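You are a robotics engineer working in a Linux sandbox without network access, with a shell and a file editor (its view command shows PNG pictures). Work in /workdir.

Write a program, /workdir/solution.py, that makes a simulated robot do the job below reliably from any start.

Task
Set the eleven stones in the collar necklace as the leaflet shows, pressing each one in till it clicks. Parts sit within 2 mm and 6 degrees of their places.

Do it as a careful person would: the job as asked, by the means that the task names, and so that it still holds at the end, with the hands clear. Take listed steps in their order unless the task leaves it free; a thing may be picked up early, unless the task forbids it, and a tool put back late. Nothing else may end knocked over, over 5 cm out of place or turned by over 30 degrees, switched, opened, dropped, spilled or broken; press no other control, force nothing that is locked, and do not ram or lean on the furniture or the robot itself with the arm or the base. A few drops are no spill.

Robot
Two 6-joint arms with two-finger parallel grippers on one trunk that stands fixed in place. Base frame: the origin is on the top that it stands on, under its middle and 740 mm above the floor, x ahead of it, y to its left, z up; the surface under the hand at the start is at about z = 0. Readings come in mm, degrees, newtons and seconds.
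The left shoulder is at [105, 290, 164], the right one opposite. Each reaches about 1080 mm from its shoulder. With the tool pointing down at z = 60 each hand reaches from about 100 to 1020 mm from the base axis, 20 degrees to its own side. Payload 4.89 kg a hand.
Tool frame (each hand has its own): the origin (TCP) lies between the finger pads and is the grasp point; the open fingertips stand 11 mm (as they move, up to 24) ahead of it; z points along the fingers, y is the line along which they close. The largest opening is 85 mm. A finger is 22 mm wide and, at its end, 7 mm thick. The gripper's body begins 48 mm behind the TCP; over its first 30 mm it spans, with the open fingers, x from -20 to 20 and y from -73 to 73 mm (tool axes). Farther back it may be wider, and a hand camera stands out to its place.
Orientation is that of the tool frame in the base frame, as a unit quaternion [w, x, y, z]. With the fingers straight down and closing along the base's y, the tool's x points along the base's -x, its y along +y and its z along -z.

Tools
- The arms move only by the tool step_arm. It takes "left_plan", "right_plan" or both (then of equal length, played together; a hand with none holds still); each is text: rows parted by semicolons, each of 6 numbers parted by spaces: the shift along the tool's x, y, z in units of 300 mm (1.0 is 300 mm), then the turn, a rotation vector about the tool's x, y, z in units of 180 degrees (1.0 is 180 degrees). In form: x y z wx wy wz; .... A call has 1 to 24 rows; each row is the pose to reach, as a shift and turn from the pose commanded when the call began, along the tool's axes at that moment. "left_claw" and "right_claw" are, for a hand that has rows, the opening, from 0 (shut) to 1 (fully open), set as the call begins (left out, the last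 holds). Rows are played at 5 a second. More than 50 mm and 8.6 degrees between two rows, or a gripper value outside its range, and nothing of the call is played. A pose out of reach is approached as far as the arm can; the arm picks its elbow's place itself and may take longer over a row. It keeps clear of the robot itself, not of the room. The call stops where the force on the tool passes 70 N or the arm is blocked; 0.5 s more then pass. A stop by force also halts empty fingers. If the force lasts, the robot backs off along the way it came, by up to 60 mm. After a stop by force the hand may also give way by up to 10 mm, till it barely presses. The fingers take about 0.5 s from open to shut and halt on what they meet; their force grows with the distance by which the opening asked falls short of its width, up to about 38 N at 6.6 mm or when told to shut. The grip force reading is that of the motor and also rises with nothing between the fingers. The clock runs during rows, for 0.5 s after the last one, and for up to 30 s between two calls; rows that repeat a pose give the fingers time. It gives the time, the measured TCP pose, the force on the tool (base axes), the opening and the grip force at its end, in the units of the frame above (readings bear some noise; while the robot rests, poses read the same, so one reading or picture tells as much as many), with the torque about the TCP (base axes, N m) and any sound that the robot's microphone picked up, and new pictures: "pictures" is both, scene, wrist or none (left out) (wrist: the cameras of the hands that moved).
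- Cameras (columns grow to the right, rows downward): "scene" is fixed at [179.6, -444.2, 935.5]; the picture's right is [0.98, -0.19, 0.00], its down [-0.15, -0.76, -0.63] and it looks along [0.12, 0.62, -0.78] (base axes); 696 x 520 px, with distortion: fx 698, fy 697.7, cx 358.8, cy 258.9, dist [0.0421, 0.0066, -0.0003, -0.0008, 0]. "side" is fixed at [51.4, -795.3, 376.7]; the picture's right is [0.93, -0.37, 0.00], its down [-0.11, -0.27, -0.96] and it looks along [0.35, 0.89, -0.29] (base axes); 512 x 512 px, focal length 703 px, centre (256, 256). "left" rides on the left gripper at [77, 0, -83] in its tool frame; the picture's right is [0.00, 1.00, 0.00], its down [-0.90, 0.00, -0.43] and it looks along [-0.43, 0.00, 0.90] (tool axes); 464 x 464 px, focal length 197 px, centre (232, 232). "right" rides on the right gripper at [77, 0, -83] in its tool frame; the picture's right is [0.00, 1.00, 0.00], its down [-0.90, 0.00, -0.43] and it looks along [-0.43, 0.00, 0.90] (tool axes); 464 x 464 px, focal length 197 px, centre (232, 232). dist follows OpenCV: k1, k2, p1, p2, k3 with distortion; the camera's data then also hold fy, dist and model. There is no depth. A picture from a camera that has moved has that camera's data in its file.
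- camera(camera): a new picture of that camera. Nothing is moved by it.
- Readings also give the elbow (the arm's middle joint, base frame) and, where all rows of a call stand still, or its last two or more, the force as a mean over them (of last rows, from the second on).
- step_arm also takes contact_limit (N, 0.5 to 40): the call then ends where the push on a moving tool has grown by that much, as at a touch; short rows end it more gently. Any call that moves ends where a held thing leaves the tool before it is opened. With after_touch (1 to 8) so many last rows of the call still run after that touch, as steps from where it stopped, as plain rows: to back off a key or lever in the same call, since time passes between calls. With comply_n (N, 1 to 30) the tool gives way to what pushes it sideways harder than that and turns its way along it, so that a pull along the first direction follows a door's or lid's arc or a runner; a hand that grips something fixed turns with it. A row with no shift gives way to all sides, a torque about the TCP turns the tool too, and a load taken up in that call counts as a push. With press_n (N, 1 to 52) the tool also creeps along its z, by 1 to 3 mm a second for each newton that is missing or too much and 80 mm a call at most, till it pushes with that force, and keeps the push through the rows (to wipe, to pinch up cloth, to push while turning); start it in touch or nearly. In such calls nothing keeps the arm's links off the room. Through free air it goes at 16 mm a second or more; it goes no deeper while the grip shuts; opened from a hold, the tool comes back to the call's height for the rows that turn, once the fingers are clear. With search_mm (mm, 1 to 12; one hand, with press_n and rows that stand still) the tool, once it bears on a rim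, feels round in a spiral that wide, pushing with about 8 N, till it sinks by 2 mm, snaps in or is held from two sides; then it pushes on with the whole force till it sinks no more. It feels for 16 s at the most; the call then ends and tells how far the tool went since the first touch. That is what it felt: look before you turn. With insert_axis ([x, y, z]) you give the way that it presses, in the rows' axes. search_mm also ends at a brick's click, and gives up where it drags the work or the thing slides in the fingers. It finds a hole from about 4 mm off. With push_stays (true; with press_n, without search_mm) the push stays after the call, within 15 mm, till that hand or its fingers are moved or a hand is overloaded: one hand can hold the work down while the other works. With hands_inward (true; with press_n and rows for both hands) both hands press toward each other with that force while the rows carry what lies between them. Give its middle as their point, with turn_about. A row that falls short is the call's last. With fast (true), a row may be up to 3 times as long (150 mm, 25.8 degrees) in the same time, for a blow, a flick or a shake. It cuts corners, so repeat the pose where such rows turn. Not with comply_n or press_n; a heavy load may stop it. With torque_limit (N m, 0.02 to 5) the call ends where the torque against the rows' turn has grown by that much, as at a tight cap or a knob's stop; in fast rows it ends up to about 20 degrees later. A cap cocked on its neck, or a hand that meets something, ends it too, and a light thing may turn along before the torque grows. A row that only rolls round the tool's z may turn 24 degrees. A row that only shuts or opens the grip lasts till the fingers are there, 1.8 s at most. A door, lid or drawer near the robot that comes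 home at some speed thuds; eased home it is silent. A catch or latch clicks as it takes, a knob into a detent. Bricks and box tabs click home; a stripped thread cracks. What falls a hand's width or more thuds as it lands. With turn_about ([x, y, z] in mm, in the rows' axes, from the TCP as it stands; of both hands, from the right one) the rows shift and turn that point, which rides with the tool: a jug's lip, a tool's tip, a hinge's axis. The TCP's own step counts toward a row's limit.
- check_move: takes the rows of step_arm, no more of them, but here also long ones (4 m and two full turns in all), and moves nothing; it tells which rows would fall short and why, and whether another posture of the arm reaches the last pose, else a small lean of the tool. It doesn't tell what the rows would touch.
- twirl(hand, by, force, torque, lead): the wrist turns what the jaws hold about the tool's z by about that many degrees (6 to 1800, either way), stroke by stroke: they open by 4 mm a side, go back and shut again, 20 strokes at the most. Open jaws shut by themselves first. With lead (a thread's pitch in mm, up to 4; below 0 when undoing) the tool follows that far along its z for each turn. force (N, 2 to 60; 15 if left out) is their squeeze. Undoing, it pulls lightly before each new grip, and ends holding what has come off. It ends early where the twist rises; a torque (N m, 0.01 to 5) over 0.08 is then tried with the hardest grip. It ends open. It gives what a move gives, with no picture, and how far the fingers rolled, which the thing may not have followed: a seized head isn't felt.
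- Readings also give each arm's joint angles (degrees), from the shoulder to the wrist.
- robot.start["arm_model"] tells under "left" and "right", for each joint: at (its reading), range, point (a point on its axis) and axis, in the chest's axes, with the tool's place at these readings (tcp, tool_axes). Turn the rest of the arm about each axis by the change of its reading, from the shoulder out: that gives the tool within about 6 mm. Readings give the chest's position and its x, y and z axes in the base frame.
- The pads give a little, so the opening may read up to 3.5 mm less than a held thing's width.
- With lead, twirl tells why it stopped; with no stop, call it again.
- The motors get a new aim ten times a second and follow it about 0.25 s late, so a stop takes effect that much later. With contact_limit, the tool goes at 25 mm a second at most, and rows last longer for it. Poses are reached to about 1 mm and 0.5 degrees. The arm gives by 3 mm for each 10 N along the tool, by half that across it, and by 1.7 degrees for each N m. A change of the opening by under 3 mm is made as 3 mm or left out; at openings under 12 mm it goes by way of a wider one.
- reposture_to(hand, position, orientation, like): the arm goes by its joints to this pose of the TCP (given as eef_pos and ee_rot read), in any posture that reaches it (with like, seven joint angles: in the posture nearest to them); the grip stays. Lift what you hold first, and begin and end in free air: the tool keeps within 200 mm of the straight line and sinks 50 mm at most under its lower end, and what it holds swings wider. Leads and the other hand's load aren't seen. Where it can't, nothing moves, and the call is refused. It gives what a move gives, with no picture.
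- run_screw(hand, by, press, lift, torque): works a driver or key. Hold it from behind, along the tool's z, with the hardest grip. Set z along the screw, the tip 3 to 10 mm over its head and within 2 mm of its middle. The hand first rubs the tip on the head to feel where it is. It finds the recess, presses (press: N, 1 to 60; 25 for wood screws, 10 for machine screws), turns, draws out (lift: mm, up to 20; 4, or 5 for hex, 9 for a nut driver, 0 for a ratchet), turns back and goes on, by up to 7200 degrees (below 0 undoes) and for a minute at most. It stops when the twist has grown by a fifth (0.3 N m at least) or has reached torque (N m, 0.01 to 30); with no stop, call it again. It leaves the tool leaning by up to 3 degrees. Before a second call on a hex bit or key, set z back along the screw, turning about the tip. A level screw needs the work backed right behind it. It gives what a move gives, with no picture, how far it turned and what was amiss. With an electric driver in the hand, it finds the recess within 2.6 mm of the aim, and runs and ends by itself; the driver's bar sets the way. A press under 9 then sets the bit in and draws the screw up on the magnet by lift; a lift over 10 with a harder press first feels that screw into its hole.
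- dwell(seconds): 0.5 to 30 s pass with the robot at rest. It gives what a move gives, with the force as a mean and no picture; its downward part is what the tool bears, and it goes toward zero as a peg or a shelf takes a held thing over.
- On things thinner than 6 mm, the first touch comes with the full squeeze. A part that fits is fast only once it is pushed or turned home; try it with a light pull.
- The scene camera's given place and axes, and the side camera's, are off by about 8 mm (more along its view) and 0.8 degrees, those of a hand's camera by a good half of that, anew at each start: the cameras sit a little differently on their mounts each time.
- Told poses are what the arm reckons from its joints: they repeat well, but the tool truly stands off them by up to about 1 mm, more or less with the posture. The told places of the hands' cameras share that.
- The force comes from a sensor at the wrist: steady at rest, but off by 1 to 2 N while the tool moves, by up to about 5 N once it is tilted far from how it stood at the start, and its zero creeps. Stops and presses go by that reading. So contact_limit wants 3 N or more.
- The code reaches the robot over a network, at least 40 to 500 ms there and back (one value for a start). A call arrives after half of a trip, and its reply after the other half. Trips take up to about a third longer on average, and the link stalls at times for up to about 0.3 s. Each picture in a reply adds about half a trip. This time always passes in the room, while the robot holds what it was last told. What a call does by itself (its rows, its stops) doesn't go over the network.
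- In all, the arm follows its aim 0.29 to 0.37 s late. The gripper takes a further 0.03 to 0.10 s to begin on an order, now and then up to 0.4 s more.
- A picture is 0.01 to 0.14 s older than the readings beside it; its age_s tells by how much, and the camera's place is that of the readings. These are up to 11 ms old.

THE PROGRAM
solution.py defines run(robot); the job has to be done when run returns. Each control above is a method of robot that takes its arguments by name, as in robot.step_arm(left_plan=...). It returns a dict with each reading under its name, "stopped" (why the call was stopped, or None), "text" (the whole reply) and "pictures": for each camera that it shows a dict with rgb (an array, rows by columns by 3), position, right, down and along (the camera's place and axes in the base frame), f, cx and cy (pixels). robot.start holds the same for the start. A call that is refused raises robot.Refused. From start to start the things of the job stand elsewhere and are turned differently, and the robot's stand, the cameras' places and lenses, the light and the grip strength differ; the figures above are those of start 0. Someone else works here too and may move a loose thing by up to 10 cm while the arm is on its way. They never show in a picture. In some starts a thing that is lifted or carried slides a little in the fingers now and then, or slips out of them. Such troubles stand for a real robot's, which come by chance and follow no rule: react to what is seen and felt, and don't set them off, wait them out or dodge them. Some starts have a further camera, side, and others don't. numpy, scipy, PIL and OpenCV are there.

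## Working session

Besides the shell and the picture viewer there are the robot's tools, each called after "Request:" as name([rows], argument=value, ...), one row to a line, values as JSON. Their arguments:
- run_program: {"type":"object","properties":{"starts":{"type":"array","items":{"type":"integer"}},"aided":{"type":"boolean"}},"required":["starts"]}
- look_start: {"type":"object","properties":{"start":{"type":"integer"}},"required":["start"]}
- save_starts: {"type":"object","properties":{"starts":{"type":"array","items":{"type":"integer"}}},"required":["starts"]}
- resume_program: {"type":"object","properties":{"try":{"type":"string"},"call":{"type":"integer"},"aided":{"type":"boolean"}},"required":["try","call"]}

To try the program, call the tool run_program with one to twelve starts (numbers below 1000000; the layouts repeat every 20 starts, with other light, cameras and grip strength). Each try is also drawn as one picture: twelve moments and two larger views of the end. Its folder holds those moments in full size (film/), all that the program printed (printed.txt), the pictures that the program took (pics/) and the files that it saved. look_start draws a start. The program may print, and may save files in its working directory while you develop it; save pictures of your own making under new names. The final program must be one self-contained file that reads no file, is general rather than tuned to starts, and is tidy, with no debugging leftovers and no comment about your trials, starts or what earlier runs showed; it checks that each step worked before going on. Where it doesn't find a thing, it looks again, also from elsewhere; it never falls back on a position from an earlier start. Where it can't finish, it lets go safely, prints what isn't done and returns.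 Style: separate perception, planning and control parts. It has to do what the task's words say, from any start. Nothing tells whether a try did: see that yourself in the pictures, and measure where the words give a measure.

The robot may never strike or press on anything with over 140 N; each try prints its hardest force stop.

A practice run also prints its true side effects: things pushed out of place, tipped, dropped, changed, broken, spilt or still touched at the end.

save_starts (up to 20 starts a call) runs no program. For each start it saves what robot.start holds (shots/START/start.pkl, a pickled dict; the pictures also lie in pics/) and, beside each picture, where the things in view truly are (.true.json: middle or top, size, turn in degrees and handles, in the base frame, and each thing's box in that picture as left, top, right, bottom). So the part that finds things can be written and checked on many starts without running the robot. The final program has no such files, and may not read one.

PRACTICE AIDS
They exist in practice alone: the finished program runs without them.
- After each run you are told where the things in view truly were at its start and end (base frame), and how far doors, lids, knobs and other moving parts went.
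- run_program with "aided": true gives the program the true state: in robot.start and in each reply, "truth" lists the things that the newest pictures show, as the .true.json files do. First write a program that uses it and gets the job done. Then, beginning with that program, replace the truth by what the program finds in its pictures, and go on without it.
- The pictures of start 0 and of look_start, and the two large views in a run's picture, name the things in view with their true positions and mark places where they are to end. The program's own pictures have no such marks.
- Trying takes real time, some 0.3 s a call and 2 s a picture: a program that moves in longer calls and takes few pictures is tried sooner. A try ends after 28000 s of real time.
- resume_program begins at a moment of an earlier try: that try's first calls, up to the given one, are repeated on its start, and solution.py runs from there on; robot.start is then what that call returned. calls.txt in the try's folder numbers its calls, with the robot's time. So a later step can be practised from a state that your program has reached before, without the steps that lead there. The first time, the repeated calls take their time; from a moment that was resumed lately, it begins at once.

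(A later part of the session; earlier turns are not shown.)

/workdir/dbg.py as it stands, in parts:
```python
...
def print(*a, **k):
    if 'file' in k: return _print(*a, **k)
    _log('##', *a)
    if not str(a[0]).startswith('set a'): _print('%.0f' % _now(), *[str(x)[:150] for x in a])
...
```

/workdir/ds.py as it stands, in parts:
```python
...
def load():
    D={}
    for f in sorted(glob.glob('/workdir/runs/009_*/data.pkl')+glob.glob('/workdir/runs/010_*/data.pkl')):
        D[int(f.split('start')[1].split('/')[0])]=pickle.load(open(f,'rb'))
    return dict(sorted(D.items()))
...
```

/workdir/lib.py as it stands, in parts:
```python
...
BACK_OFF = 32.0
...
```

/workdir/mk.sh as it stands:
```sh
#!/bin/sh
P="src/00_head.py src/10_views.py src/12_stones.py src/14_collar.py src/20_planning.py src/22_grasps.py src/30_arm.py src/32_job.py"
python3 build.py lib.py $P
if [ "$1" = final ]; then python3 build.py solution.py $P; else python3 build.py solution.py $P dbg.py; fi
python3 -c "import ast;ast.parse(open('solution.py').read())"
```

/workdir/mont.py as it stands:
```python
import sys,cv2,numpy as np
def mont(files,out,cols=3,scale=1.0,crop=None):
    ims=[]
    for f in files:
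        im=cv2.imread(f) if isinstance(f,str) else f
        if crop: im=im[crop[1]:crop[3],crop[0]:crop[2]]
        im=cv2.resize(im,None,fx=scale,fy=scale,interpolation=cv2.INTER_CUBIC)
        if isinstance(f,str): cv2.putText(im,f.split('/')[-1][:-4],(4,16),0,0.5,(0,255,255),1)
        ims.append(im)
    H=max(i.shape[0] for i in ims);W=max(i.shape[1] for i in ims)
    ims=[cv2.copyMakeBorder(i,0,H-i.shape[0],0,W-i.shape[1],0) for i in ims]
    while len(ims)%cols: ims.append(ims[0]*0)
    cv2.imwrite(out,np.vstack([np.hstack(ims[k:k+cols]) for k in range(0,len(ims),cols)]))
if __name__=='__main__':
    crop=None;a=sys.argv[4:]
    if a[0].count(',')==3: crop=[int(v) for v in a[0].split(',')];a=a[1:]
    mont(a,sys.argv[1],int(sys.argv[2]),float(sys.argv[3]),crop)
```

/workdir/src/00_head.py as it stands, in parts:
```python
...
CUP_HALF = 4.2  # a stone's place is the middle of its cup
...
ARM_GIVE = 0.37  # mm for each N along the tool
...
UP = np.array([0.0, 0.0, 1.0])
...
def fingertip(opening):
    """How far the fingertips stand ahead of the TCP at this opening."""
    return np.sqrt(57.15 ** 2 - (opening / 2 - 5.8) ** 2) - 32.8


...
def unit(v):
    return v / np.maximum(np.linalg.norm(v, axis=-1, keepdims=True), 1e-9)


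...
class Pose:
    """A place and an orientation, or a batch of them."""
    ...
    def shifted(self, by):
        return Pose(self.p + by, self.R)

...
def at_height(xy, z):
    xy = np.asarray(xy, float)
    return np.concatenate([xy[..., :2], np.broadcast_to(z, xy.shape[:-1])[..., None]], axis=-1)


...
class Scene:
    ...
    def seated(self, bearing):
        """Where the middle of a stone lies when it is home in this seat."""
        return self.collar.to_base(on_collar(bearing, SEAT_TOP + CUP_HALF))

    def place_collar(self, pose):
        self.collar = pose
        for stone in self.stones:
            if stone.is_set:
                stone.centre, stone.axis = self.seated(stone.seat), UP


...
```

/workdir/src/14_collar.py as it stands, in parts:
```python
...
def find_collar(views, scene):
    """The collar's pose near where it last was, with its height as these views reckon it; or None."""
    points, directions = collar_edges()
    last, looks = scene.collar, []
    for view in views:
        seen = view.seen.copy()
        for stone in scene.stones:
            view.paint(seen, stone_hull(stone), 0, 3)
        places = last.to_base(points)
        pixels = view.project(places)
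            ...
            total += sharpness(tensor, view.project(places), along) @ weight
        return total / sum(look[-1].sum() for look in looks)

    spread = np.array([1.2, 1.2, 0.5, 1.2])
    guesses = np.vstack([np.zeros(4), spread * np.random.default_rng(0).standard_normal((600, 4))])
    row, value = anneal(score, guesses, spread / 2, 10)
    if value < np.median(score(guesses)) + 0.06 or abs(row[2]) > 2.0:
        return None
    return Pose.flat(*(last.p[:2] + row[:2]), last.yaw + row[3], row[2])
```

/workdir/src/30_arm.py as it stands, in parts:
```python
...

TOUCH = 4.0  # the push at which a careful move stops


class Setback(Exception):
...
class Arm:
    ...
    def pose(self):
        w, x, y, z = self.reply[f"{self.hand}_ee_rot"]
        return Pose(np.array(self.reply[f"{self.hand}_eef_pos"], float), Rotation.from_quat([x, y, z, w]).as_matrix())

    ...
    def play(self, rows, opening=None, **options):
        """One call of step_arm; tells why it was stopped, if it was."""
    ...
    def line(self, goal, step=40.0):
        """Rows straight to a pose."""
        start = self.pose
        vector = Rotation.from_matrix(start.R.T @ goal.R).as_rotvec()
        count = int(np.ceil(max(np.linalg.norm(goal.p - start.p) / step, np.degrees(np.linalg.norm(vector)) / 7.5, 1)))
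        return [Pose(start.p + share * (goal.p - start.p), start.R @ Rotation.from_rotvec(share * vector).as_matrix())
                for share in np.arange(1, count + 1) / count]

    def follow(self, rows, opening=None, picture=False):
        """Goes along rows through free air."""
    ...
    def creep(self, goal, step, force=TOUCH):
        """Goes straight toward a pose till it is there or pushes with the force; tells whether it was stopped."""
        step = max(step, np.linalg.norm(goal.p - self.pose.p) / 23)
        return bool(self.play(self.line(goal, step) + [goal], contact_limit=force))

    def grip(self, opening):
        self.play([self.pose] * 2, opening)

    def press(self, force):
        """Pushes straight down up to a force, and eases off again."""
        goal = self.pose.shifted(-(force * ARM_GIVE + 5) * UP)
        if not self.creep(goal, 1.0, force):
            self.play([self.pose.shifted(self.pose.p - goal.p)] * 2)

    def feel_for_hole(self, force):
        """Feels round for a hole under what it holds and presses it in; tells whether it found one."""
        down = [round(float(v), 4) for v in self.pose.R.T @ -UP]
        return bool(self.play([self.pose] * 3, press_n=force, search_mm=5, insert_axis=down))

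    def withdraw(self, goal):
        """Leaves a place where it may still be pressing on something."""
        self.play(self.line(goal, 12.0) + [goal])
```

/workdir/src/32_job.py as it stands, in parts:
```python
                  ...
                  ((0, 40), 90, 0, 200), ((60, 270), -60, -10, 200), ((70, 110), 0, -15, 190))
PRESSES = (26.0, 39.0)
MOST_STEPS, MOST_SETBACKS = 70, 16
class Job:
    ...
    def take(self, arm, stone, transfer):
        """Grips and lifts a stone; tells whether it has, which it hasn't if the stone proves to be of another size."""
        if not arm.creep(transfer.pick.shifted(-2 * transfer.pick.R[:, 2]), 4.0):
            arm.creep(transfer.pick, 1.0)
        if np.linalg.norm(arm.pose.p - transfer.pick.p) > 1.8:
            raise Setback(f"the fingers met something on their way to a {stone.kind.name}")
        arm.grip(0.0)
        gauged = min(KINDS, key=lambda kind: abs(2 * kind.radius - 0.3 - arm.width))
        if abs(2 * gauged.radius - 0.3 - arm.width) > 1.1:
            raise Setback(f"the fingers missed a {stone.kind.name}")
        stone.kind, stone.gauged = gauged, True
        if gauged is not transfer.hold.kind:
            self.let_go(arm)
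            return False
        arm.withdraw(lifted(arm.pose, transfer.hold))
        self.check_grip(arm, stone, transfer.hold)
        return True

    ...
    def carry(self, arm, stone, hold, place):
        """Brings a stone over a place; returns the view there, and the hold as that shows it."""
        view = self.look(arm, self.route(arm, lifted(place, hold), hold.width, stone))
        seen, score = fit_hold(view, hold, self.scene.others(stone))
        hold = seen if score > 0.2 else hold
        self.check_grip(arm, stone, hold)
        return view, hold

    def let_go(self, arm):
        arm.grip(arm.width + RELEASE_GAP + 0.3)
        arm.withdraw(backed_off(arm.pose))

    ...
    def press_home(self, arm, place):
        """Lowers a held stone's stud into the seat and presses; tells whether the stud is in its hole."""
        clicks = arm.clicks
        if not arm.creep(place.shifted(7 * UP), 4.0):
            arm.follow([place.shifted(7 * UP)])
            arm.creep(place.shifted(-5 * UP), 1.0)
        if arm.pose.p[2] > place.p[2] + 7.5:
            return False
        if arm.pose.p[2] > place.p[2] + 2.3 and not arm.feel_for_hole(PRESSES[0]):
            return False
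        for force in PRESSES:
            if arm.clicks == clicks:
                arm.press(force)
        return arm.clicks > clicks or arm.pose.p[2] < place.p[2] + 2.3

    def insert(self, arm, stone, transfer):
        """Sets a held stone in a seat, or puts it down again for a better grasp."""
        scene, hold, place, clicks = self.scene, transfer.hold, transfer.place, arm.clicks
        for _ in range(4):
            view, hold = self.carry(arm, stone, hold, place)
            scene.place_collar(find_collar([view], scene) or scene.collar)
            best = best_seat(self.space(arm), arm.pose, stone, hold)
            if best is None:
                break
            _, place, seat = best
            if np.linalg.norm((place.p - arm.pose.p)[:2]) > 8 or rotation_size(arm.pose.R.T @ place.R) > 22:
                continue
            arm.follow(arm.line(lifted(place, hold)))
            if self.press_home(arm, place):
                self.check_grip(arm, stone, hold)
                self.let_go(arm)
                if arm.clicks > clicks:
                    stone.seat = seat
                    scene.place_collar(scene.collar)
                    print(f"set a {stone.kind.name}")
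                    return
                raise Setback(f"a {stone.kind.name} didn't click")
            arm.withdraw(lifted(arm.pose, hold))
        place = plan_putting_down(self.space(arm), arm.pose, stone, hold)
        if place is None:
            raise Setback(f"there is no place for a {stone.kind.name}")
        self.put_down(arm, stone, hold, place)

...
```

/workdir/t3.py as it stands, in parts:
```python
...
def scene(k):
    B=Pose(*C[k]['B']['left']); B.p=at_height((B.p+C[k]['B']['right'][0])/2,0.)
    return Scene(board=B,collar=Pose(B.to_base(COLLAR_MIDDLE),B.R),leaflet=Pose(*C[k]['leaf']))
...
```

View /workdir/runs/011_start9/film.png

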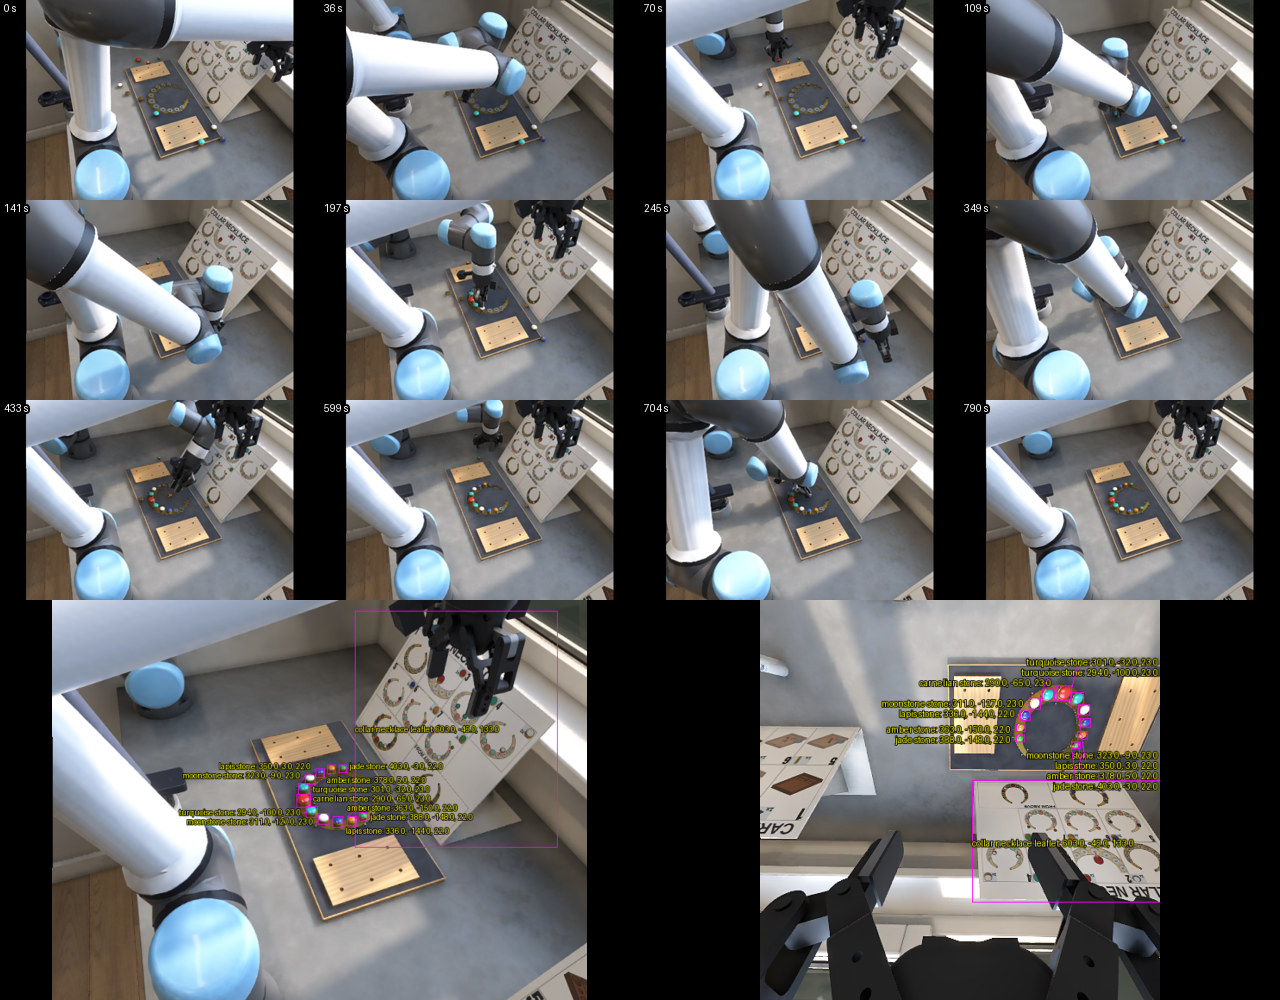

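```bash
cd /workdir; ls runs/011_start9; cut -c1-190 runs/011_start9/log.txt | sed -n '1,45p'; echo ...; grep -hE 'turn|refit|##|hold \(.*->' runs/011_start9/log.txt | cut -c1-170 | sed -n '22,120p'
```

```text
calls.txt
data.pkl
film
film.png
log.txt
pics
printed.txt
solution.py
  46.9 collar (array([-0. ,  0.1, -0.6]), np.float64(0.2))
  46.9 survey 9s 14 [367.8 -64.5  -0.6] 
          ambe [252.4 -38.3  21.7] t154 s0.84 
          ambe [353.4 187.4  20.3] t0 s0.84 
          lapi [207.4  23.9   8.2] t178 s0.83 
          jade [ 500.2 -159.5   10.2] t150 s0.74 
          carn [317.3 240.8   8.6] t0 s0.71 
          moon [ 467.2 -275.8   21. ] t0 s0.70 
          turq [ 284.6 -138.9   20.9] t0 s0.68 
          moon [188.5  84.9   7.4] t0 s0.67 
          turq [ 393.2 -316.8   20.5] t0 s0.64 
          jade [422.3 219.6   8.8] t0 s0.49 
          lapi [ 476.1 -327.1   10.4] t45 s0.42
  63.6 refit True carn [316.4 240.3   8.1] t0 s0.82 [14, 15] TRUE carn [ 0.6 -0.3  0.9] t0
  63.6 setting left 0.0s hold (0.0 0.0 1.6) gap 10 tilts 0 0 end 0 cost 1.0 seat 0.0
  66.7 refit True carn [316.4 240.3   8.1] t0 s0.79 [14, 15, 16] TRUE carn [ 0.6 -0.3  0.9] t0
  69.5    #22 l lim 4.0  err [ 0.  -0.2  0.7] z 33.0 F [0.4, 0.5, 0.6] w 38.2   
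  71.1    #23 l lim 4.0  err [ 0.1 -0.1 -0.8] z 29.5 F [0.0, 0.1, 0.5] w 38.2   
  72.5    #24 l lim None  err [0.  0.  0.1] z 29.6 F [-0.4, 0.5, 1.2] w 27.7   
  77.4 hold (0.0 0.0 1.6) -> (-1.7 -0.9 1.6) 0.69 17 TRUE carn [0.2 0.1 1.8] t0
  77.4 collar (array([-0.5, -0.2, -0.7]), np.float64(-0.5))
  81.4    #28 l lim 4.0  err [ 0.1 -0.1 -0.3] z 50.5 F [-0.2, -0.3, 0.4] w 27.7   
  85.3    #30 l lim 4.0  err [0.1 0.7 5.9] z 44.7 F [0.4, -0.1, 1.6] w 27.7  the force on the tool changed by as much as  
  88.7    #31 l lim 26.0  err [ 0.4 -0.3 13.2] z 43.3 F [0.5, -0.1, 1.3] w 27.7 snap the force on the tool changed by as much as  
  88.7 home True [ 0.5  0.4 -0.5] tool axes [-0.6 -0.1  0.5]
  91.6 ## set a carnelian
  99.8 refit True turq [ 284.5 -138.9   20.8] t0 s0.82 [18, 19] TRUE turq [-1.5 -0.1  0.2] t0
  99.8 setting right 0.1s hold (0.0 0.0 1.6) gap 10 tilts 0 0 end 0 cost 0.5 seat 26.0
 103.1 refit True turq [ 284.4 -138.8   20.8] t0 s0.78 [18, 19, 20] TRUE turq [-1.4 -0.2  0.2] t0
 106.0    #38 r lim 4.0  err [ 0.7 -0.1  0. ] z 45.3 F [0.1, 0.1, -0.2] w 33.9   
 107.5    #39 r lim 4.0  err [ 0.6 -0.4  0.1] z 43.4 F [0.6, 0.0, 0.1] w 33.9   
 108.9    #40 r lim None  err [-1.2  0.4 -0.1] z 43.3 F [0.6, -0.5, 0.1] w 24.2   
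 112.3 hold (0.0 0.0 1.6) -> (-1.1 0.0 1.6) 0.50 21 TRUE turq [-0.5 -0.6 -0.5] t0
 112.3 collar (array([ 1.1,  0.9, -0.6]), np.float64(0.2))
 116.1    #44 r lim 4.0  err [-0.5  0.4 -0.2] z 51.1 F [0.0, -0.1, 0.3] w 24.2   
 119.3    #46 r lim 4.0  err [ 0.3 -0.9  7.4] z 46.7 F [-0.1, -0.1, 1.6] w 24.2  the force on the tool changed by as much as  
 126.5    #47 r lim None 26.0 err [-1.3  0.8 -1. ] z 45.7 F [-0.2, 0.0, 0.9] w 24.2 snap it sank and bears again, or is held from two [-1.4, 0.6, -1.2]
 126.5 home True [-1.  -0.1  1.4] tool axes [ 0.6  0.8 -1.4]
 129.4 ## set a turquoise
 133.7 refit True turq [ 392.5 -318.3   20.4] t0 s0.80 [22, 23] TRUE turq [-1.5  0.3  0.6] t0
 133.7 setting right 0.0s hold (0.0 0.0 1.6) gap 10 tilts 0 0 end 0 cost 0.4 seat -26.0
 136.7 refit True turq [ 392.5 -318.2   20.5] t0 s0.73 [22, 23, 24] TRUE turq [-1.5  0.2  0.5] t0
 139.6    #53 r lim 4.0  err [ 0.8 -0.  -0.1] z 44.8 F [-0.2, -0.4, 0.0] w 34.3   
 141.2    #54 r lim 4.0  err [-0.8 -0.5 -0.3] z 42.6 F [0.0, 0.4, -0.2] w 34.3   
 142.6    #55 r lim None  err [ 0.2 -0.1  0.2] z 42.8 F [0.2, -0.1, 0.3] w 23.8   
...
 249.5 refit True lapi [ 474.8 -330.2   10.5] t48 s0.73 [34, 35, 36, 37] TRUE lapi [-0.8  0.2 -0.5] t48
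 260.5 hold (15.0 -2.5 1.0) -> (17.1 -3.4 1.0) 0.45 38 TRUE lapi [-1.  -0.6  0. ] t1
 274.4 ## set a lapis
 288.6 refit True lapi [206.4  23.7   7.5] t179 s0.85 [39, 40, 41] TRUE lapi [-0.4  0.3  0.5] t180
 288.6 turn left 3.3s hold (126.0 -6.0 2.0) gap 10 tilts 55 28 end 98 cost 13.9 seat None
 296.0 refit True lapi [206.4  23.7   7.4] t178 s0.84 [39, 40, 41, 42] TRUE lapi [-0.4  0.3  0.6] t180
 308.5 hold (126.0 -6.0 2.0) -> (126.0 -6.7 2.0) 0.08 43 TRUE lapi [-0.2  0.5  1.2] t96
 331.0 refit True lapi [371.8 -62.4  22.8] t87 s0.74 [44, 45, 46] TRUE lapi [-0.8 -0.6 -0.8] t90
 331.0 turn right 3.8s hold (-60.0 0.0 3.0) gap 10 tilts 27 24 end 36 cost 3.3 seat None
 341.5 refit True lapi [371.9 -62.3  23. ] t87 s0.69 [44, 45, 46, 47] TRUE lapi [-0.9 -0.7 -1. ] t90
 351.4 hold (-60.0 0.0 3.0) -> (-65.7 0.0 2.8) 0.76 48 TRUE lapi [-0.9 -1.3 -0. ] t39
 368.2 refit True lapi [378.9 -60.7  21.2] t26 s0.76 [49, 50, 51] TRUE lapi [-0.9 -0.3 -1.2] t26
 373.1 refit True lapi [379.2 -60.6  21.1] t25 s0.74 [49, 50, 51, 52] TRUE lapi [-1.2 -0.4 -1.1] t26
 382.4 hold (0.0 0.0 1.6) -> (0.1 -0.0 1.3) 0.43 53 TRUE lapi [-0.7 -0.2 -1.5] t1
 399.3 ## set a lapis
 407.0 refit True ambe [351.3 183.4  19.9] t0 s0.86 [54, 55] TRUE ambe [ 0.7 -0.4  0.1] t0
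 411.7 refit True ambe [351.3 183.3  20. ] t0 s0.86 [54, 55, 56] TRUE ambe [ 0.7 -0.3  0. ] t0
 422.8 hold (-10.0 0.0 1.0) -> (-32.2 0.8 0.9) 0.71 57 TRUE ambe [-0.7 -0.6 -0.1] t1
 425.4 hold (-32.2 0.8 0.9) -> (-20.2 -0.1 0.9) 0.85 58 TRUE ambe [ 0.5 -0.3 -0.1] t23
 441.6 refit True ambe [372.5 -63.6  20.5] t30 s0.86 [59, 60] TRUE ambe [-1.5 -0.4 -0.5] t30
 445.1 refit True ambe [372.9 -63.4  20.4] t26 s0.86 [59, 60, 61] TRUE ambe [-1.9 -0.6 -0.4] t30
 454.4 hold (0.0 0.0 1.0) -> (-0.2 0.0 1.0) 0.45 62 TRUE ambe [-0.4 -0.1 -1.8] t0
 471.9 ## set a amber
 482.5 refit True ambe [251.6 -44.   20. ] t177 s0.81 [63, 64, 65] TRUE ambe [-0.6 -1.  -0. ] t180
 482.5 turn right 5.6s hold (-150.0 0.0 1.2) gap 10 tilts 27 52 end 98 cost 14.6 seat None
 490.9 refit True ambe [251.6 -44.1  20. ] t176 s0.81 [63, 64, 65, 66] TRUE ambe [-0.6 -0.9 -0. ] t180
 502.5 hold (-150.0 0.0 1.2) -> (-149.3 0.0 1.2) 0.78 67 TRUE ambe [ 0.4  0.3 -2.4] t101
 523.9 refit True ambe [368.3 -64.5  21.6] t92 s0.71 [68, 69, 70] TRUE ambe [-0.3 -0.5 -0.6] t90
 523.9 turn right 4.0s hold (66.0 0.0 2.0) gap 10 tilts 26 30 end 36 cost 3.4 seat None
 532.0 refit True ambe [368.7 -64.5  21.7] t86 s0.75 [68, 69, 70, 71] TRUE ambe [-0.7 -0.5 -0.7] t90
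 532.0 turn right 3.5s hold (60.0 0.0 3.0) gap 10 tilts 26 24 end 36 cost 2.6 seat None
 537.1 refit True ambe [368.7 -64.6  21.7] t86 s0.77 [68, 69, 70, 71, 72] TRUE ambe [-0.7 -0.4 -0.7] t90
 547.3 hold (60.0 0.0 3.0) -> (52.7 -1.6 3.0) 0.10 73 TRUE ambe [ 0.5  0.6 -1.5] t41
 563.1 refit True ambe [371.3 -64.2  21.2] t29 s0.85 [74, 75, 76] TRUE ambe [-1.3  0.2 -1.2] t29
 568.6 refit True ambe [371.6 -64.1  21.3] t26 s0.84 [74, 75, 76, 77] TRUE ambe [-1.6  0.1 -1.3] t29
 578.2 hold (0.0 0.0 1.6) -> (-0.1 -0.3 1.6) 0.58 78 TRUE ambe [-0.4 -1.1 -1.6] t2
 590.9 ## set a amber
 598.6 refit True jade [421.4 219.4   7.6] t0 s0.64 [79, 80] TRUE jade [ 0.6 -0.4  0.4] t0
 601.7 refit True jade [421.5 219.3   7.7] t0 s0.57 [79, 80, 81] TRUE jade [ 0.5 -0.3  0.3] t0
 613.4 hold (0.0 0.0 1.6) -> (-0.6 0.0 1.6) -0.02 82 TRUE jade [-0.4  0.3  0.6] t1
 627.0 ## set a jade
 640.0 refit True jade [ 500.  -159.4    8.8] t152 s0.74 [83, 84, 85] TRUE jade [-1.  -0.6 -0.8] t154
 640.0 turn right 7.5s hold (162.0 -6.0 3.0) gap 10 tilts 10 2 end 160 cost 21.6 seat None
 653.0 refit True jade [ 500.  -159.5    8.9] t151 s0.74 [83, 84, 85, 86] TRUE jade [-1.  -0.5 -0.9] t154
 663.0 hold (162.0 -6.0 3.0) -> (162.0 -6.2 3.0) 0.70 87 TRUE jade [-0.7 -0.5 -0.5] t162
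 680.3 refit True jade [372.4 -63.2  20.3] t178 s0.77 [88, 89, 90] TRUE jade [-1.4 -0.8 -0.3] t180
 680.3 turn right 4.8s hold (126.0 -4.5 1.2) gap 10 tilts 53 28 end 98 cost 15.5 seat None
 690.1 refit True jade [372.2 -63.3  20.2] t179 s0.76 [88, 89, 90, 91] TRUE jade [-1.2 -0.7 -0.2] t180
 701.7 hold (126.0 -4.5 1.2) -> (126.0 -6.0 1.2) 0.59 92 TRUE jade [-0.2 -1.  -0.6] t100
 718.1 refit True jade [368.5 -63.7  21.3] t92 s0.70 [93, 94, 95] TRUE jade [-1.5 -0.3 -1.3] t90
 718.1 turn right 4.6s hold (66.0 0.0 2.0) gap 10 tilts 26 30 end 36 cost 3.6 seat None
 726.1 refit True jade [368.7 -63.7  21.2] t90 s0.70 [93, 94, 95, 96] TRUE jade [-1.7 -0.3 -1.2] t90
 736.1 hold (66.0 0.0 2.0) -> (53.3 -0.7 2.0) 0.38 97 TRUE jade [ 0.7 -0.9 -2.7] t35
 752.0 refit True jade [371.7 -64.9  20.8] t33 s0.67 [98, 99, 100] TRUE jade [-1.7 -0.1 -0.8] t34
 756.7 refit True jade [371.9 -64.9  20.8] t32 s0.57 [98, 99, 100, 101] TRUE jade [-1.9 -0.1 -0.8] t34
 768.7 hold (0.0 -2.5 1.6) -> (0.5 -2.5 1.6) 0.48 102 TRUE jade [-0.4 -0.2 -2. ] t0
 785.7 ## set a jade
 790.3 ## all eleven stones are set
```

```bash
cd /workdir && grep -hE 'collar|home|lim None 26|lim 26|lim 39' runs/011_start4/log.txt | sed -e 's/array//; s/np.float64//; s/the force on the tool changed by as much as//' | cut -c1-150; python3 - <<'E'
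import pickle,cv2,numpy as np
from mont import mont
ims=[]
for s in (4,9):
    d=pickle.load(open(f'runs/011_start{s}/data.pkl','rb'))
    H=[r[1] for r in d['rec'] if r[0]=='hold']
    for n in (H[0],H[-2],H[-1]): ims.append(d['views'][n][0]['rgb'][...,::-1].copy())
mont(ims,'tmp/m.png',3,1.2,[0,0,464,380])
E
```

```text
  44.8 collar (([-0. , -0.2, -0.1]), (0.0))
  74.2 collar (([-0.1,  0.2, -0.1]), (-0.1))
  88.8    #31 l lim None 26.0 err [-1.7 -0.7 -1.8] z 45.3 F [0.4, -1.1, 0.5] w 27.6 snap t sank and bears again, or is held from two  [-1.7, -0.4, -1.
  88.8 home True [-1.7 -0.9  0.6] tool axes [ 0.8  1.7 -0.6]
 111.3 collar (([-0.5, -1.1, -1. ]), (-0.3))
 121.9    #47 r lim 26.0  err [ 0.  -0.1  9.9] z 41.3 F [-0.2, -0.5, 1.9] w 24.0 snap   
 121.9 home True [ 0.   0.8 -2.5] tool axes [0.7 0.4 2.5]
 149.1 collar (([-0.1,  0.5, -0.3]), (0.0))
 159.6    #63 l lim 26.0  err [-0.2 -0.1  9.6] z 41.8 F [-0.2, -0.6, 0.9] w 24.0 snap   
 159.6 home True [ 0.1 -0.2 -3.1] tool axes [ 0.1 -0.2  3.1]
 179.4 collar (([ 0.1, -0.1,  0.1]), (-0.1))
 189.9    #78 l lim 26.0  err [ 0.4 -0.4  8.9] z 41.6 F [-0.3, -0.5, 2.0] w 22.0 snap   
 189.9 home True [ 0.1  0.  -3.4] tool axes [-0.1 -0.   3.4]
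 255.6 collar (([ 0.4,  0.2, -0.2]), (-0.1))
 275.0 collar (([-0.3,  0.1, -1.2]), (0.1))
 285.4    #114 r lim 26.0  err [-0.1 -0.2 10.6] z 41.6 F [-0.6, -0.3, 2.3] w 22.0 snap   
 285.4 home True [ 0.3 -0.5 -2. ] tool axes [0.7 0.2 1.9]
 309.9 collar (([ 0.5, -0.5,  0.1]), (0.2))
 320.8    #130 l lim 26.0  err [ 0.6 -0.4  9.2] z 41.6 F [-1.8, 2.2, 24.8] w 20.0 snap  
 321.9 home True [ 0.6 -0.3 -3.5] tool axes [-0.7 -0.   3.5]
 344.0 collar (([-0.1,  0.4, -1.1]), (-0.0))
 357.3    #147 r lim None 26.0 err [ 1.7 -3.1 -2.5] z 44.0 F [-0.4, 0.8, 0.8] w 20.0 snap it sank and bears again, or is held from two [1.5, -3.1, -1.
 357.3 home True [ 2.  -3.   0.1] tool axes [-0.9 -3.5 -0.1]
 380.6 collar (([ 1.4, -3.1, -0. ]), (0.2))
 392.1    #163 l lim None 26.0 err [-0.2  0.1 -5.5] z 41.7 F [-0.5, -1.0, 1.0] w 18.0 snap t sank and bears again, or is held from two  [-0.2, -0.1, -
 392.1 home True [ 0.6  0.4 -3.1] tool axes [-0.9  0.5  3. ]
 452.5 collar (([-0.1,  1. , -0.1]), (0.4))
 466.9    #192 l lim None 26.0 err [-0.9 -2.  -5.9] z 41.9 F [-0.2, -0.1, 1.6] w 18.0 snap t sank and bears again, or is held from two  [-1.1, -2.2, -
 466.9 home True [-0.5 -2.7 -2.9] tool axes [ 0.1 -2.7  3. ]
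 488.1 collar (([-0. , -2.2, -1.1]), (0.1))
 498.6    #208 r lim 26.0  err [ 0.3  0.2 10.3] z 42.0 F [-3.3, -3.8, 25.1] w 16.0 snap  
 499.6 home True [ 0.5  0.6 -2. ] tool axes [-0.8  0.3  2. ]
 522.0 collar (([-0.4,  0.1, -1.7]), (-0.4))
 535.5    #224 r lim None 26.0 err [-0.5 -2.4 -1.6] z 44.4 F [0.0, 0.4, 1.2] w 16.0 snap it sank and bears again, or is held from two [-0.5, -2.5, -1.
 535.5 home True [-0.6 -2.3  0.9] tool axes [-0.2 -2.4 -0.9]
```

View /workdir/tmp/m.png

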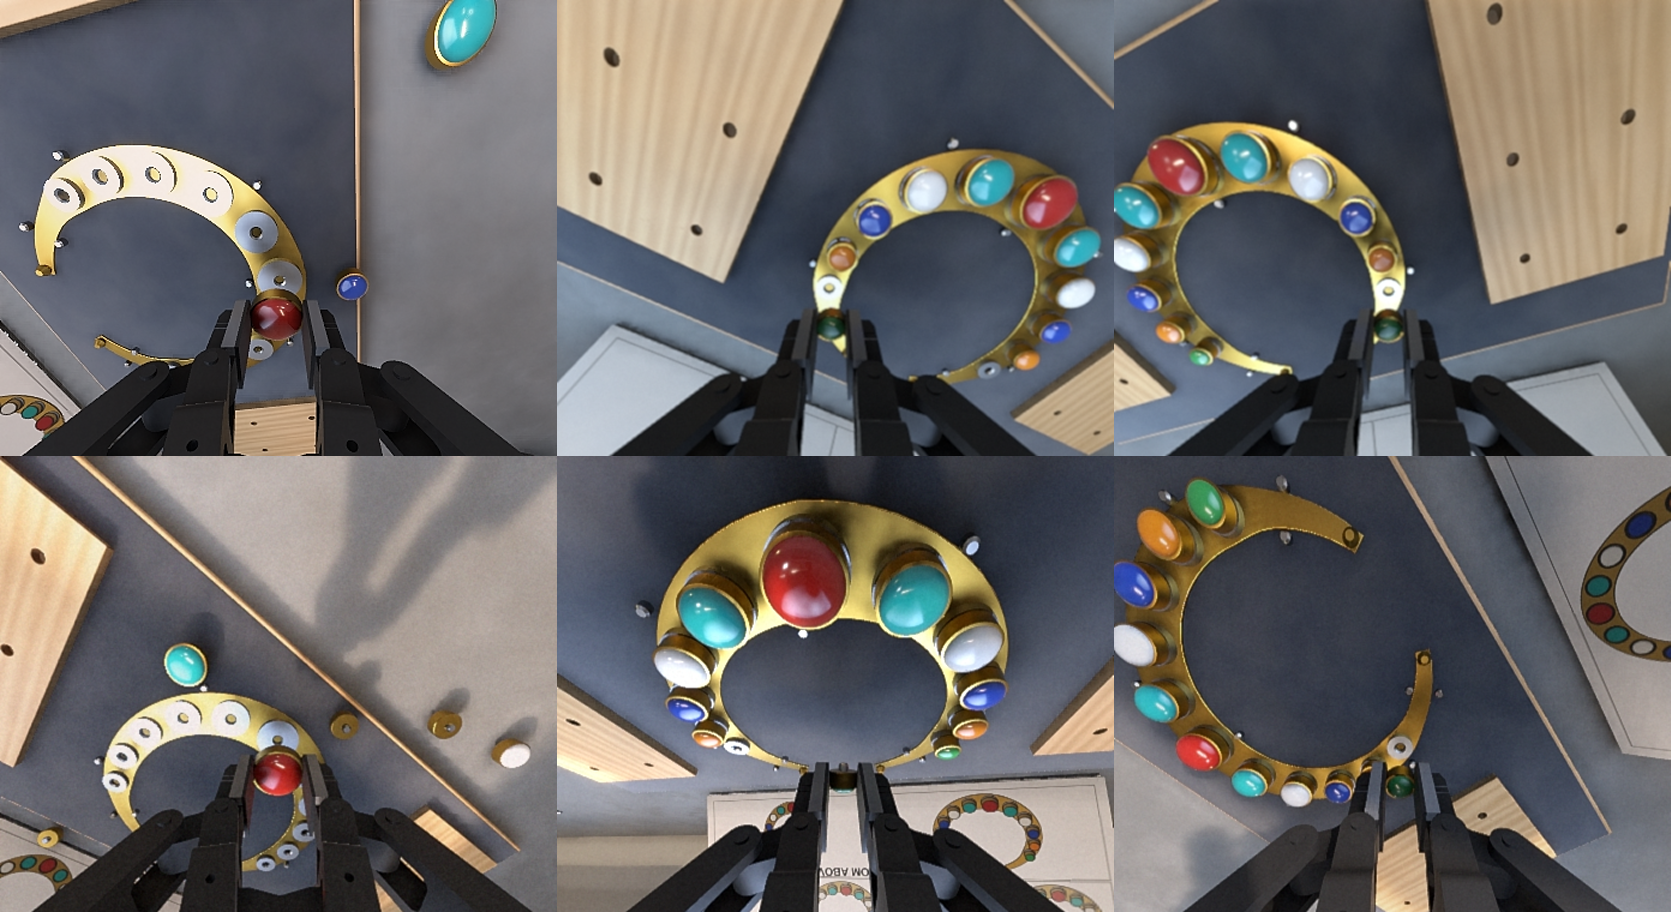

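```bash
cd /workdir && cat > a1.py <<'E'
import re,sys,glob,numpy as np
def nums(s): return [float(x) for x in re.findall(r'-?\d+\.\d*',s)]
for f in sorted(glob.glob(f'runs/{sys.argv[1]}_*/log.txt')):
    L=open(f).read().split('\n'); print(f)
    cz=0
    for i,l in enumerate(L):
        if ' collar (' in l: cz=nums(l.split('collar')[1].replace('float64',''))[2]
        if ' hold (' in l and '->' in l: hold=l.split('hold')[1].split('TRUE')[0]
        if ' home ' in l:
            j=i-1; seq=[]
            while ' lim 4.0' not in L[j]: seq.append(L[j]); j-=1
            e=nums(L[j].split('err')[1]); seq=seq[::-1]
            s=' '.join(('S' if 'None 26' in q else 'P')+('!' if 'snap' in q else '')+'%.1f'%(nums(q.split(' z ')[1])[0]-e[3])+(str(nums(q)[-3:-1]) if 'None 26' in q else '') for q in seq)
            print('  ',L[j].split()[2],'dz %.1f cz %.1f raw %.1f'%(e[2]-5,cz,e[2]-5+cz),'xy',e[:2],hold,s)
E
python3 a1.py 011
```

```text
runs/011_start0/log.txt
   l dz 2.1 cz -0.7 raw 1.4 xy [0.0, 0.1]  (-5.0 0.0 1.0) -> (-3.3 0.0 0.8) 0.63 18  P!-1.6
   r dz 2.6 cz -0.8 raw 1.8 xy [-0.6, -0.1]  (-5.0 2.5 1.0) -> (-3.7 2.5 0.7) 0.56 23  S!-1.8[-2.2, -0.7]
   l dz 0.7 cz -0.5 raw 0.2 xy [0.1, -0.1]  (-0.0 0.0 0.6) -> (-0.0 -0.8 0.6) 0.42 33  P!-1.5
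   r dz 3.3 cz -0.9 raw 2.4 xy [0.1, 0.1]  (0.0 0.0 1.6) -> (-0.3 -0.0 1.6) 0.17 37  S!-1.6[-1.7, -0.7]
   r dz 1.8 cz -0.5 raw 1.3 xy [0.1, -0.1]  (0.0 0.0 1.6) -> (-2.2 -0.6 1.6) -0.03 41  P!-4.0
   l dz 1.7 cz -0.9 raw 0.8 xy [0.0, 0.0]  (5.0 0.0 1.6) -> (7.6 -0.6 1.6) 0.44 45  P!-3.6
   r dz 1.9 cz -0.8 raw 1.1 xy [0.7, -0.1]  (5.0 0.0 1.6) -> (5.0 -1.0 1.6) 0.60 49  P!-1.9
   l dz 2.7 cz -1.2 raw 1.5 xy [0.4, 0.3]  (0.0 0.0 1.6) -> (-6.5 0.0 1.6) 0.38 53  S!-2.2[-0.4, 0.1]
   l dz 3.3 cz -1.2 raw 2.1 xy [0.5, 0.1]  (0.0 0.0 1.6) -> (-4.4 0.3 1.6) 0.57 62  S!-2.3[1.7, -2.5]
   l dz 2.7 cz -1.4 raw 1.3 xy [-0.5, 0.2]  (0.0 0.0 1.6) -> (0.0 0.1 1.6) 0.08 66  S!-1.8[-1.4, -1.6]
   l dz 1.6 cz -0.3 raw 1.3 xy [-0.6, 0.3]  (0.0 0.0 1.0) -> (-0.0 0.0 1.0) -0.03 80  P!-5.1
runs/011_start1/log.txt
   l dz 1.9 cz -0.9 raw 1.0 xy [-0.3, 0.2]  (-1.2 0.0 1.2) -> (-1.1 -0.3 1.2) 0.64 18  P!-4.6
   r dz 2.1 cz -0.5 raw 1.6 xy [-0.3, 0.2]  (0.0 0.0 1.6) -> (-0.0 0.0 1.4) 0.36 26  P!-2.9
   l dz 1.5 cz -0.7 raw 0.8 xy [0.4, 0.1]  (0.0 0.0 1.6) -> (-0.3 0.0 1.3) 0.49 30  P!-4.2
   r dz 2.1 cz -0.7 raw 1.4 xy [0.1, 0.3]  (0.0 0.0 1.6) -> (0.1 -0.2 1.6) 0.10 34  P!-4.5
   l dz 1.2 cz -0.4 raw 0.8 xy [-0.1, -0.0]  (0.0 0.0 1.6) -> (-0.1 -0.0 1.6) 0.00 38  P!-1.7
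   l dz 1.3 cz -0.7 raw 0.6 xy [-0.3, 0.4]  (0.0 0.0 1.6) -> (-0.0 0.0 1.6) 0.29 42  P!-1.3
   r dz 1.8 cz -0.9 raw 0.9 xy [0.2, 0.4]  (0.0 0.0 1.6) -> (2.4 -1.1 1.6) 0.51 75  P!-1.7
   r dz 2.6 cz -1.1 raw 1.5 xy [-0.4, -0.2]  (0.0 0.0 1.6) -> (-0.1 0.4 1.6) 0.55 79  S!-1.8[0.6, -1.7]
   r dz 2.5 cz -1.0 raw 1.5 xy [0.1, 0.7]  (0.0 0.0 1.0) -> (-0.1 -0.1 1.0) 0.56 89  S!-2.8[-0.4, 0.9]
   r dz 0.6 cz 0.3 raw 0.9 xy [0.2, 0.8]  (0.0 0.0 1.6) -> (0.3 0.0 1.2) 0.10 93  P!-4.0
   r dz 2.5 cz -1.6 raw 0.9 xy [-0.3, 0.1]  (0.0 0.0 1.0) -> (-0.0 0.6 0.3) 0.45 102  S!-1.6[1.1, -1.3]
runs/011_start4/log.txt
   l dz 2.4 cz -0.1 raw 2.3 xy [0.0, -0.2]  (5.0 0.0 1.6) -> (2.2 0.0 1.4) 0.59 17  S!-1.8[-1.7, -0.4]
   r dz 2.2 cz -1.0 raw 1.2 xy [0.0, 0.9]  (0.0 0.0 1.6) -> (0.8 -0.4 1.6) 0.35 21  P!-4.7
   l dz 1.9 cz -0.3 raw 1.6 xy [0.3, -0.1]  (0.0 0.0 1.6) -> (-0.0 0.0 1.3) 0.46 25  P!-5.0
   l dz 2.3 cz 0.1 raw 2.4 xy [-0.3, 0.4]  (0.0 0.0 1.6) -> (0.3 -0.2 1.6) 0.19 29  P!-5.7
   r dz 2.0 cz -1.2 raw 0.8 xy [0.4, -0.3]  (5.0 0.0 1.6) -> (2.7 -0.8 1.7) 0.61 50  P!-4.0
   l dz 1.9 cz 0.1 raw 2.0 xy [-0.1, 0.1]  (0.0 0.0 1.6) -> (-0.5 0.1 1.5) 0.39 54  P!-5.4
   r dz 2.6 cz -1.1 raw 1.5 xy [0.3, 0.1]  (0.0 0.0 1.6) -> (-0.0 0.0 0.9) 0.15 58  S!-2.5[1.5, -3.1]
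   l dz 2.4 cz -0.0 raw 2.4 xy [0.8, 0.3]  (0.0 0.0 1.6) -> (-7.4 0.6 1.5) 0.41 62  S!-5.5[-0.2, -0.1]
   l dz 3.0 cz -0.1 raw 2.9 xy [0.4, -0.7]  (0.0 0.0 1.6) -> (-6.7 0.0 1.6) 0.48 71  S!-5.9[-1.1, -2.2]
   r dz 2.3 cz -1.1 raw 1.2 xy [0.1, 0.4]  (0.0 0.0 1.6) -> (-0.0 0.1 1.1) 0.04 75  P!-4.3
   r dz 2.5 cz -1.7 raw 0.8 xy [-0.1, 0.1]  (0.0 0.0 1.6) -> (0.0 -0.1 1.6) 0.07 79  S!-1.6[-0.5, -2.5]
runs/011_start9/log.txt
   l dz 0.9 cz -0.7 raw 0.2 xy [0.1, 0.7]  (0.0 0.0 1.6) -> (-1.7 -0.9 1.6) 0.69 17  P!-1.4
   r dz 2.4 cz -0.6 raw 1.8 xy [0.3, -0.9]  (0.0 0.0 1.6) -> (-1.1 0.0 1.6) 0.50 21  S!-1.0[-1.4, 0.6]
   r dz 2.2 cz -0.7 raw 1.5 xy [0.1, 0.4]  (0.0 0.0 1.6) -> (0.1 -0.1 1.6) 0.61 25  P!-1.7
   l dz 1.6 cz -1.0 raw 0.6 xy [-0.3, -0.1]  (0.0 0.0 1.6) -> (-0.1 -0.5 1.6) 0.05 29  P!-2.1
   r dz 2.7 cz -0.9 raw 1.8 xy [-0.3, 0.4]  (0.0 0.0 1.6) -> (-0.1 0.0 0.8) 0.30 33  S!-1.6[0.9, -3.0]
   r dz 1.3 cz 0.6 raw 1.9 xy [0.2, 0.4]  (15.0 -2.5 1.0) -> (17.1 -3.4 1.0) 0.45 38  P!-2.3
   r dz 4.1 cz -0.8 raw 3.3 xy [-0.4, -0.3]  (0.0 0.0 1.6) -> (0.1 -0.0 1.3) 0.43 53  S!-2.2[-0.2, -2.2]
   r dz 3.0 cz -0.1 raw 2.9 xy [-0.0, 0.3]  (0.0 0.0 1.0) -> (-0.2 0.0 1.0) 0.45 62  S!-1.5[-2.5, -2.4]
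   r dz 6.3 cz -1.1 raw 5.2 xy [0.1, 0.4]  (0.0 0.0 1.6) -> (-0.1 -0.3 1.6) 0.58 78  S!-4.3[-0.8, -0.9]
   l dz 2.0 cz -1.7 raw 0.3 xy [-0.0, -0.3]  (0.0 0.0 1.6) -> (-0.6 0.0 1.6) -0.02 82  P!-1.6
   r dz 3.6 cz -1.3 raw 2.3 xy [-0.2, 0.5]  (0.0 -2.5 1.6) -> (0.5 -2.5 1.6) 0.48 102  S!-1.5[0.7, -2.6]
```

```bash
cd /workdir && cat > ed.py <<'E'
def sub(path, old, new, count=1):
    s=open(path).read()
    assert old in s, (path, old)
    open(path,'w').write(s.replace(old,new,count))
E
python3 - <<'E'
from ed import sub
J='src/32_job.py'
sub(J,'PRESSES = (26.0, 39.0)','PRESSES = (17.0, 24.0, 31.0, 39.0)\nIN_HOLE, ON_RIM = 3.5, 8.0  # a stone that first touches less far above its place than this is there')
sub(J,'''        if arm.pose.p[2] > place.p[2] + 7.5:
            return False
        if arm.pose.p[2] > place.p[2] + 2.3 and not arm.feel_for_hole(PRESSES[0]):
            return False
        for force in PRESSES:
            if arm.clicks == clicks:
                arm.press(force)
        return arm.clicks > clicks or arm.pose.p[2] < place.p[2] + 2.3
''','''        short = arm.pose.p[2] - place.p[2]
        if short > ON_RIM or short > IN_HOLE and not arm.feel_for_hole(PRESSES[0]):
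            return False
        for force in PRESSES:
            if arm.clicks == clicks and arm.pose.p[2] > place.p[2] - 1.5:
                arm.press(force)
        return arm.clicks > clicks or arm.pose.p[2] < place.p[2] + IN_HOLE

    def press_with_fingertips(self, arm, stone, seat):
        """Presses on the gem of a stone that stands in its seat but hasn't clicked."""
        clicks, closing = arm.clicks, unit(at_height(arm.pose.R[:, 1], 0.0))
        gem = self.scene.seated(seat) + (CUP_HALF + stone.kind.gem_height) * UP
        touching = Pose(gem + fingertip(0.0) * UP, np.column_stack([np.cross(UP, closing), closing, -UP]))
        arm.follow(arm.line(touching.shifted(18 * UP)))
        arm.grip(0.0)
        arm.creep(touching.shifted(-3 * UP), 2.0)
        for force in PRESSES[1:] + (50.0,):
            if arm.clicks == clicks:
                arm.press(force)
        arm.withdraw(touching.shifted(BACK_OFF * UP))
''')
sub(J,'''                self.let_go(arm)
                if arm.clicks > clicks:''','''                self.let_go(arm)
                if arm.clicks == clicks:
                    self.press_with_fingertips(arm, stone, seat)
                if arm.clicks > clicks:''')
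sub(J,'hold = seen if score > 0.2 else hold','hold = seen if score > 2 else hold')
sub(J,'scene.place_collar(find_collar([view], scene) or scene.collar)','scene.place_collar(find_collar([view], scene) or scene.collar)')
sub('src/14_collar.py','last.yaw + row[3], row[2])','last.yaw + row[3], row[2] / 2)')
sub('src/14_collar.py',"with its height as these views reckon it; or None","with its height halfway to what these views reckon; or None")
A='src/30_arm.py'
sub(A,'''        if not self.creep(goal, 1.0, force):
            self.play([self.pose.shifted(self.pose.p - goal.p)] * 2)
''','''        if force > MOST_CONTACT_LIMIT:
            self.play([self.pose] * 10, press_n=force)
            self.play([self.pose.shifted(force * ARM_GIVE * UP)] * 2)
        elif not self.creep(goal, 1.0, force):
            self.play([self.pose.shifted(self.pose.p - goal.p)] * 2)
''')
sub(A,'TOUCH = 4.0  # the push at which a careful move stops\n','TOUCH = 4.0  # the push at which a careful move stops\nMOST_CONTACT_LIMIT = 40.0\n')
sub('a1.py',"'None 26'","'lim None'",5)
E
./mk.sh
```

```text
(no output)
```

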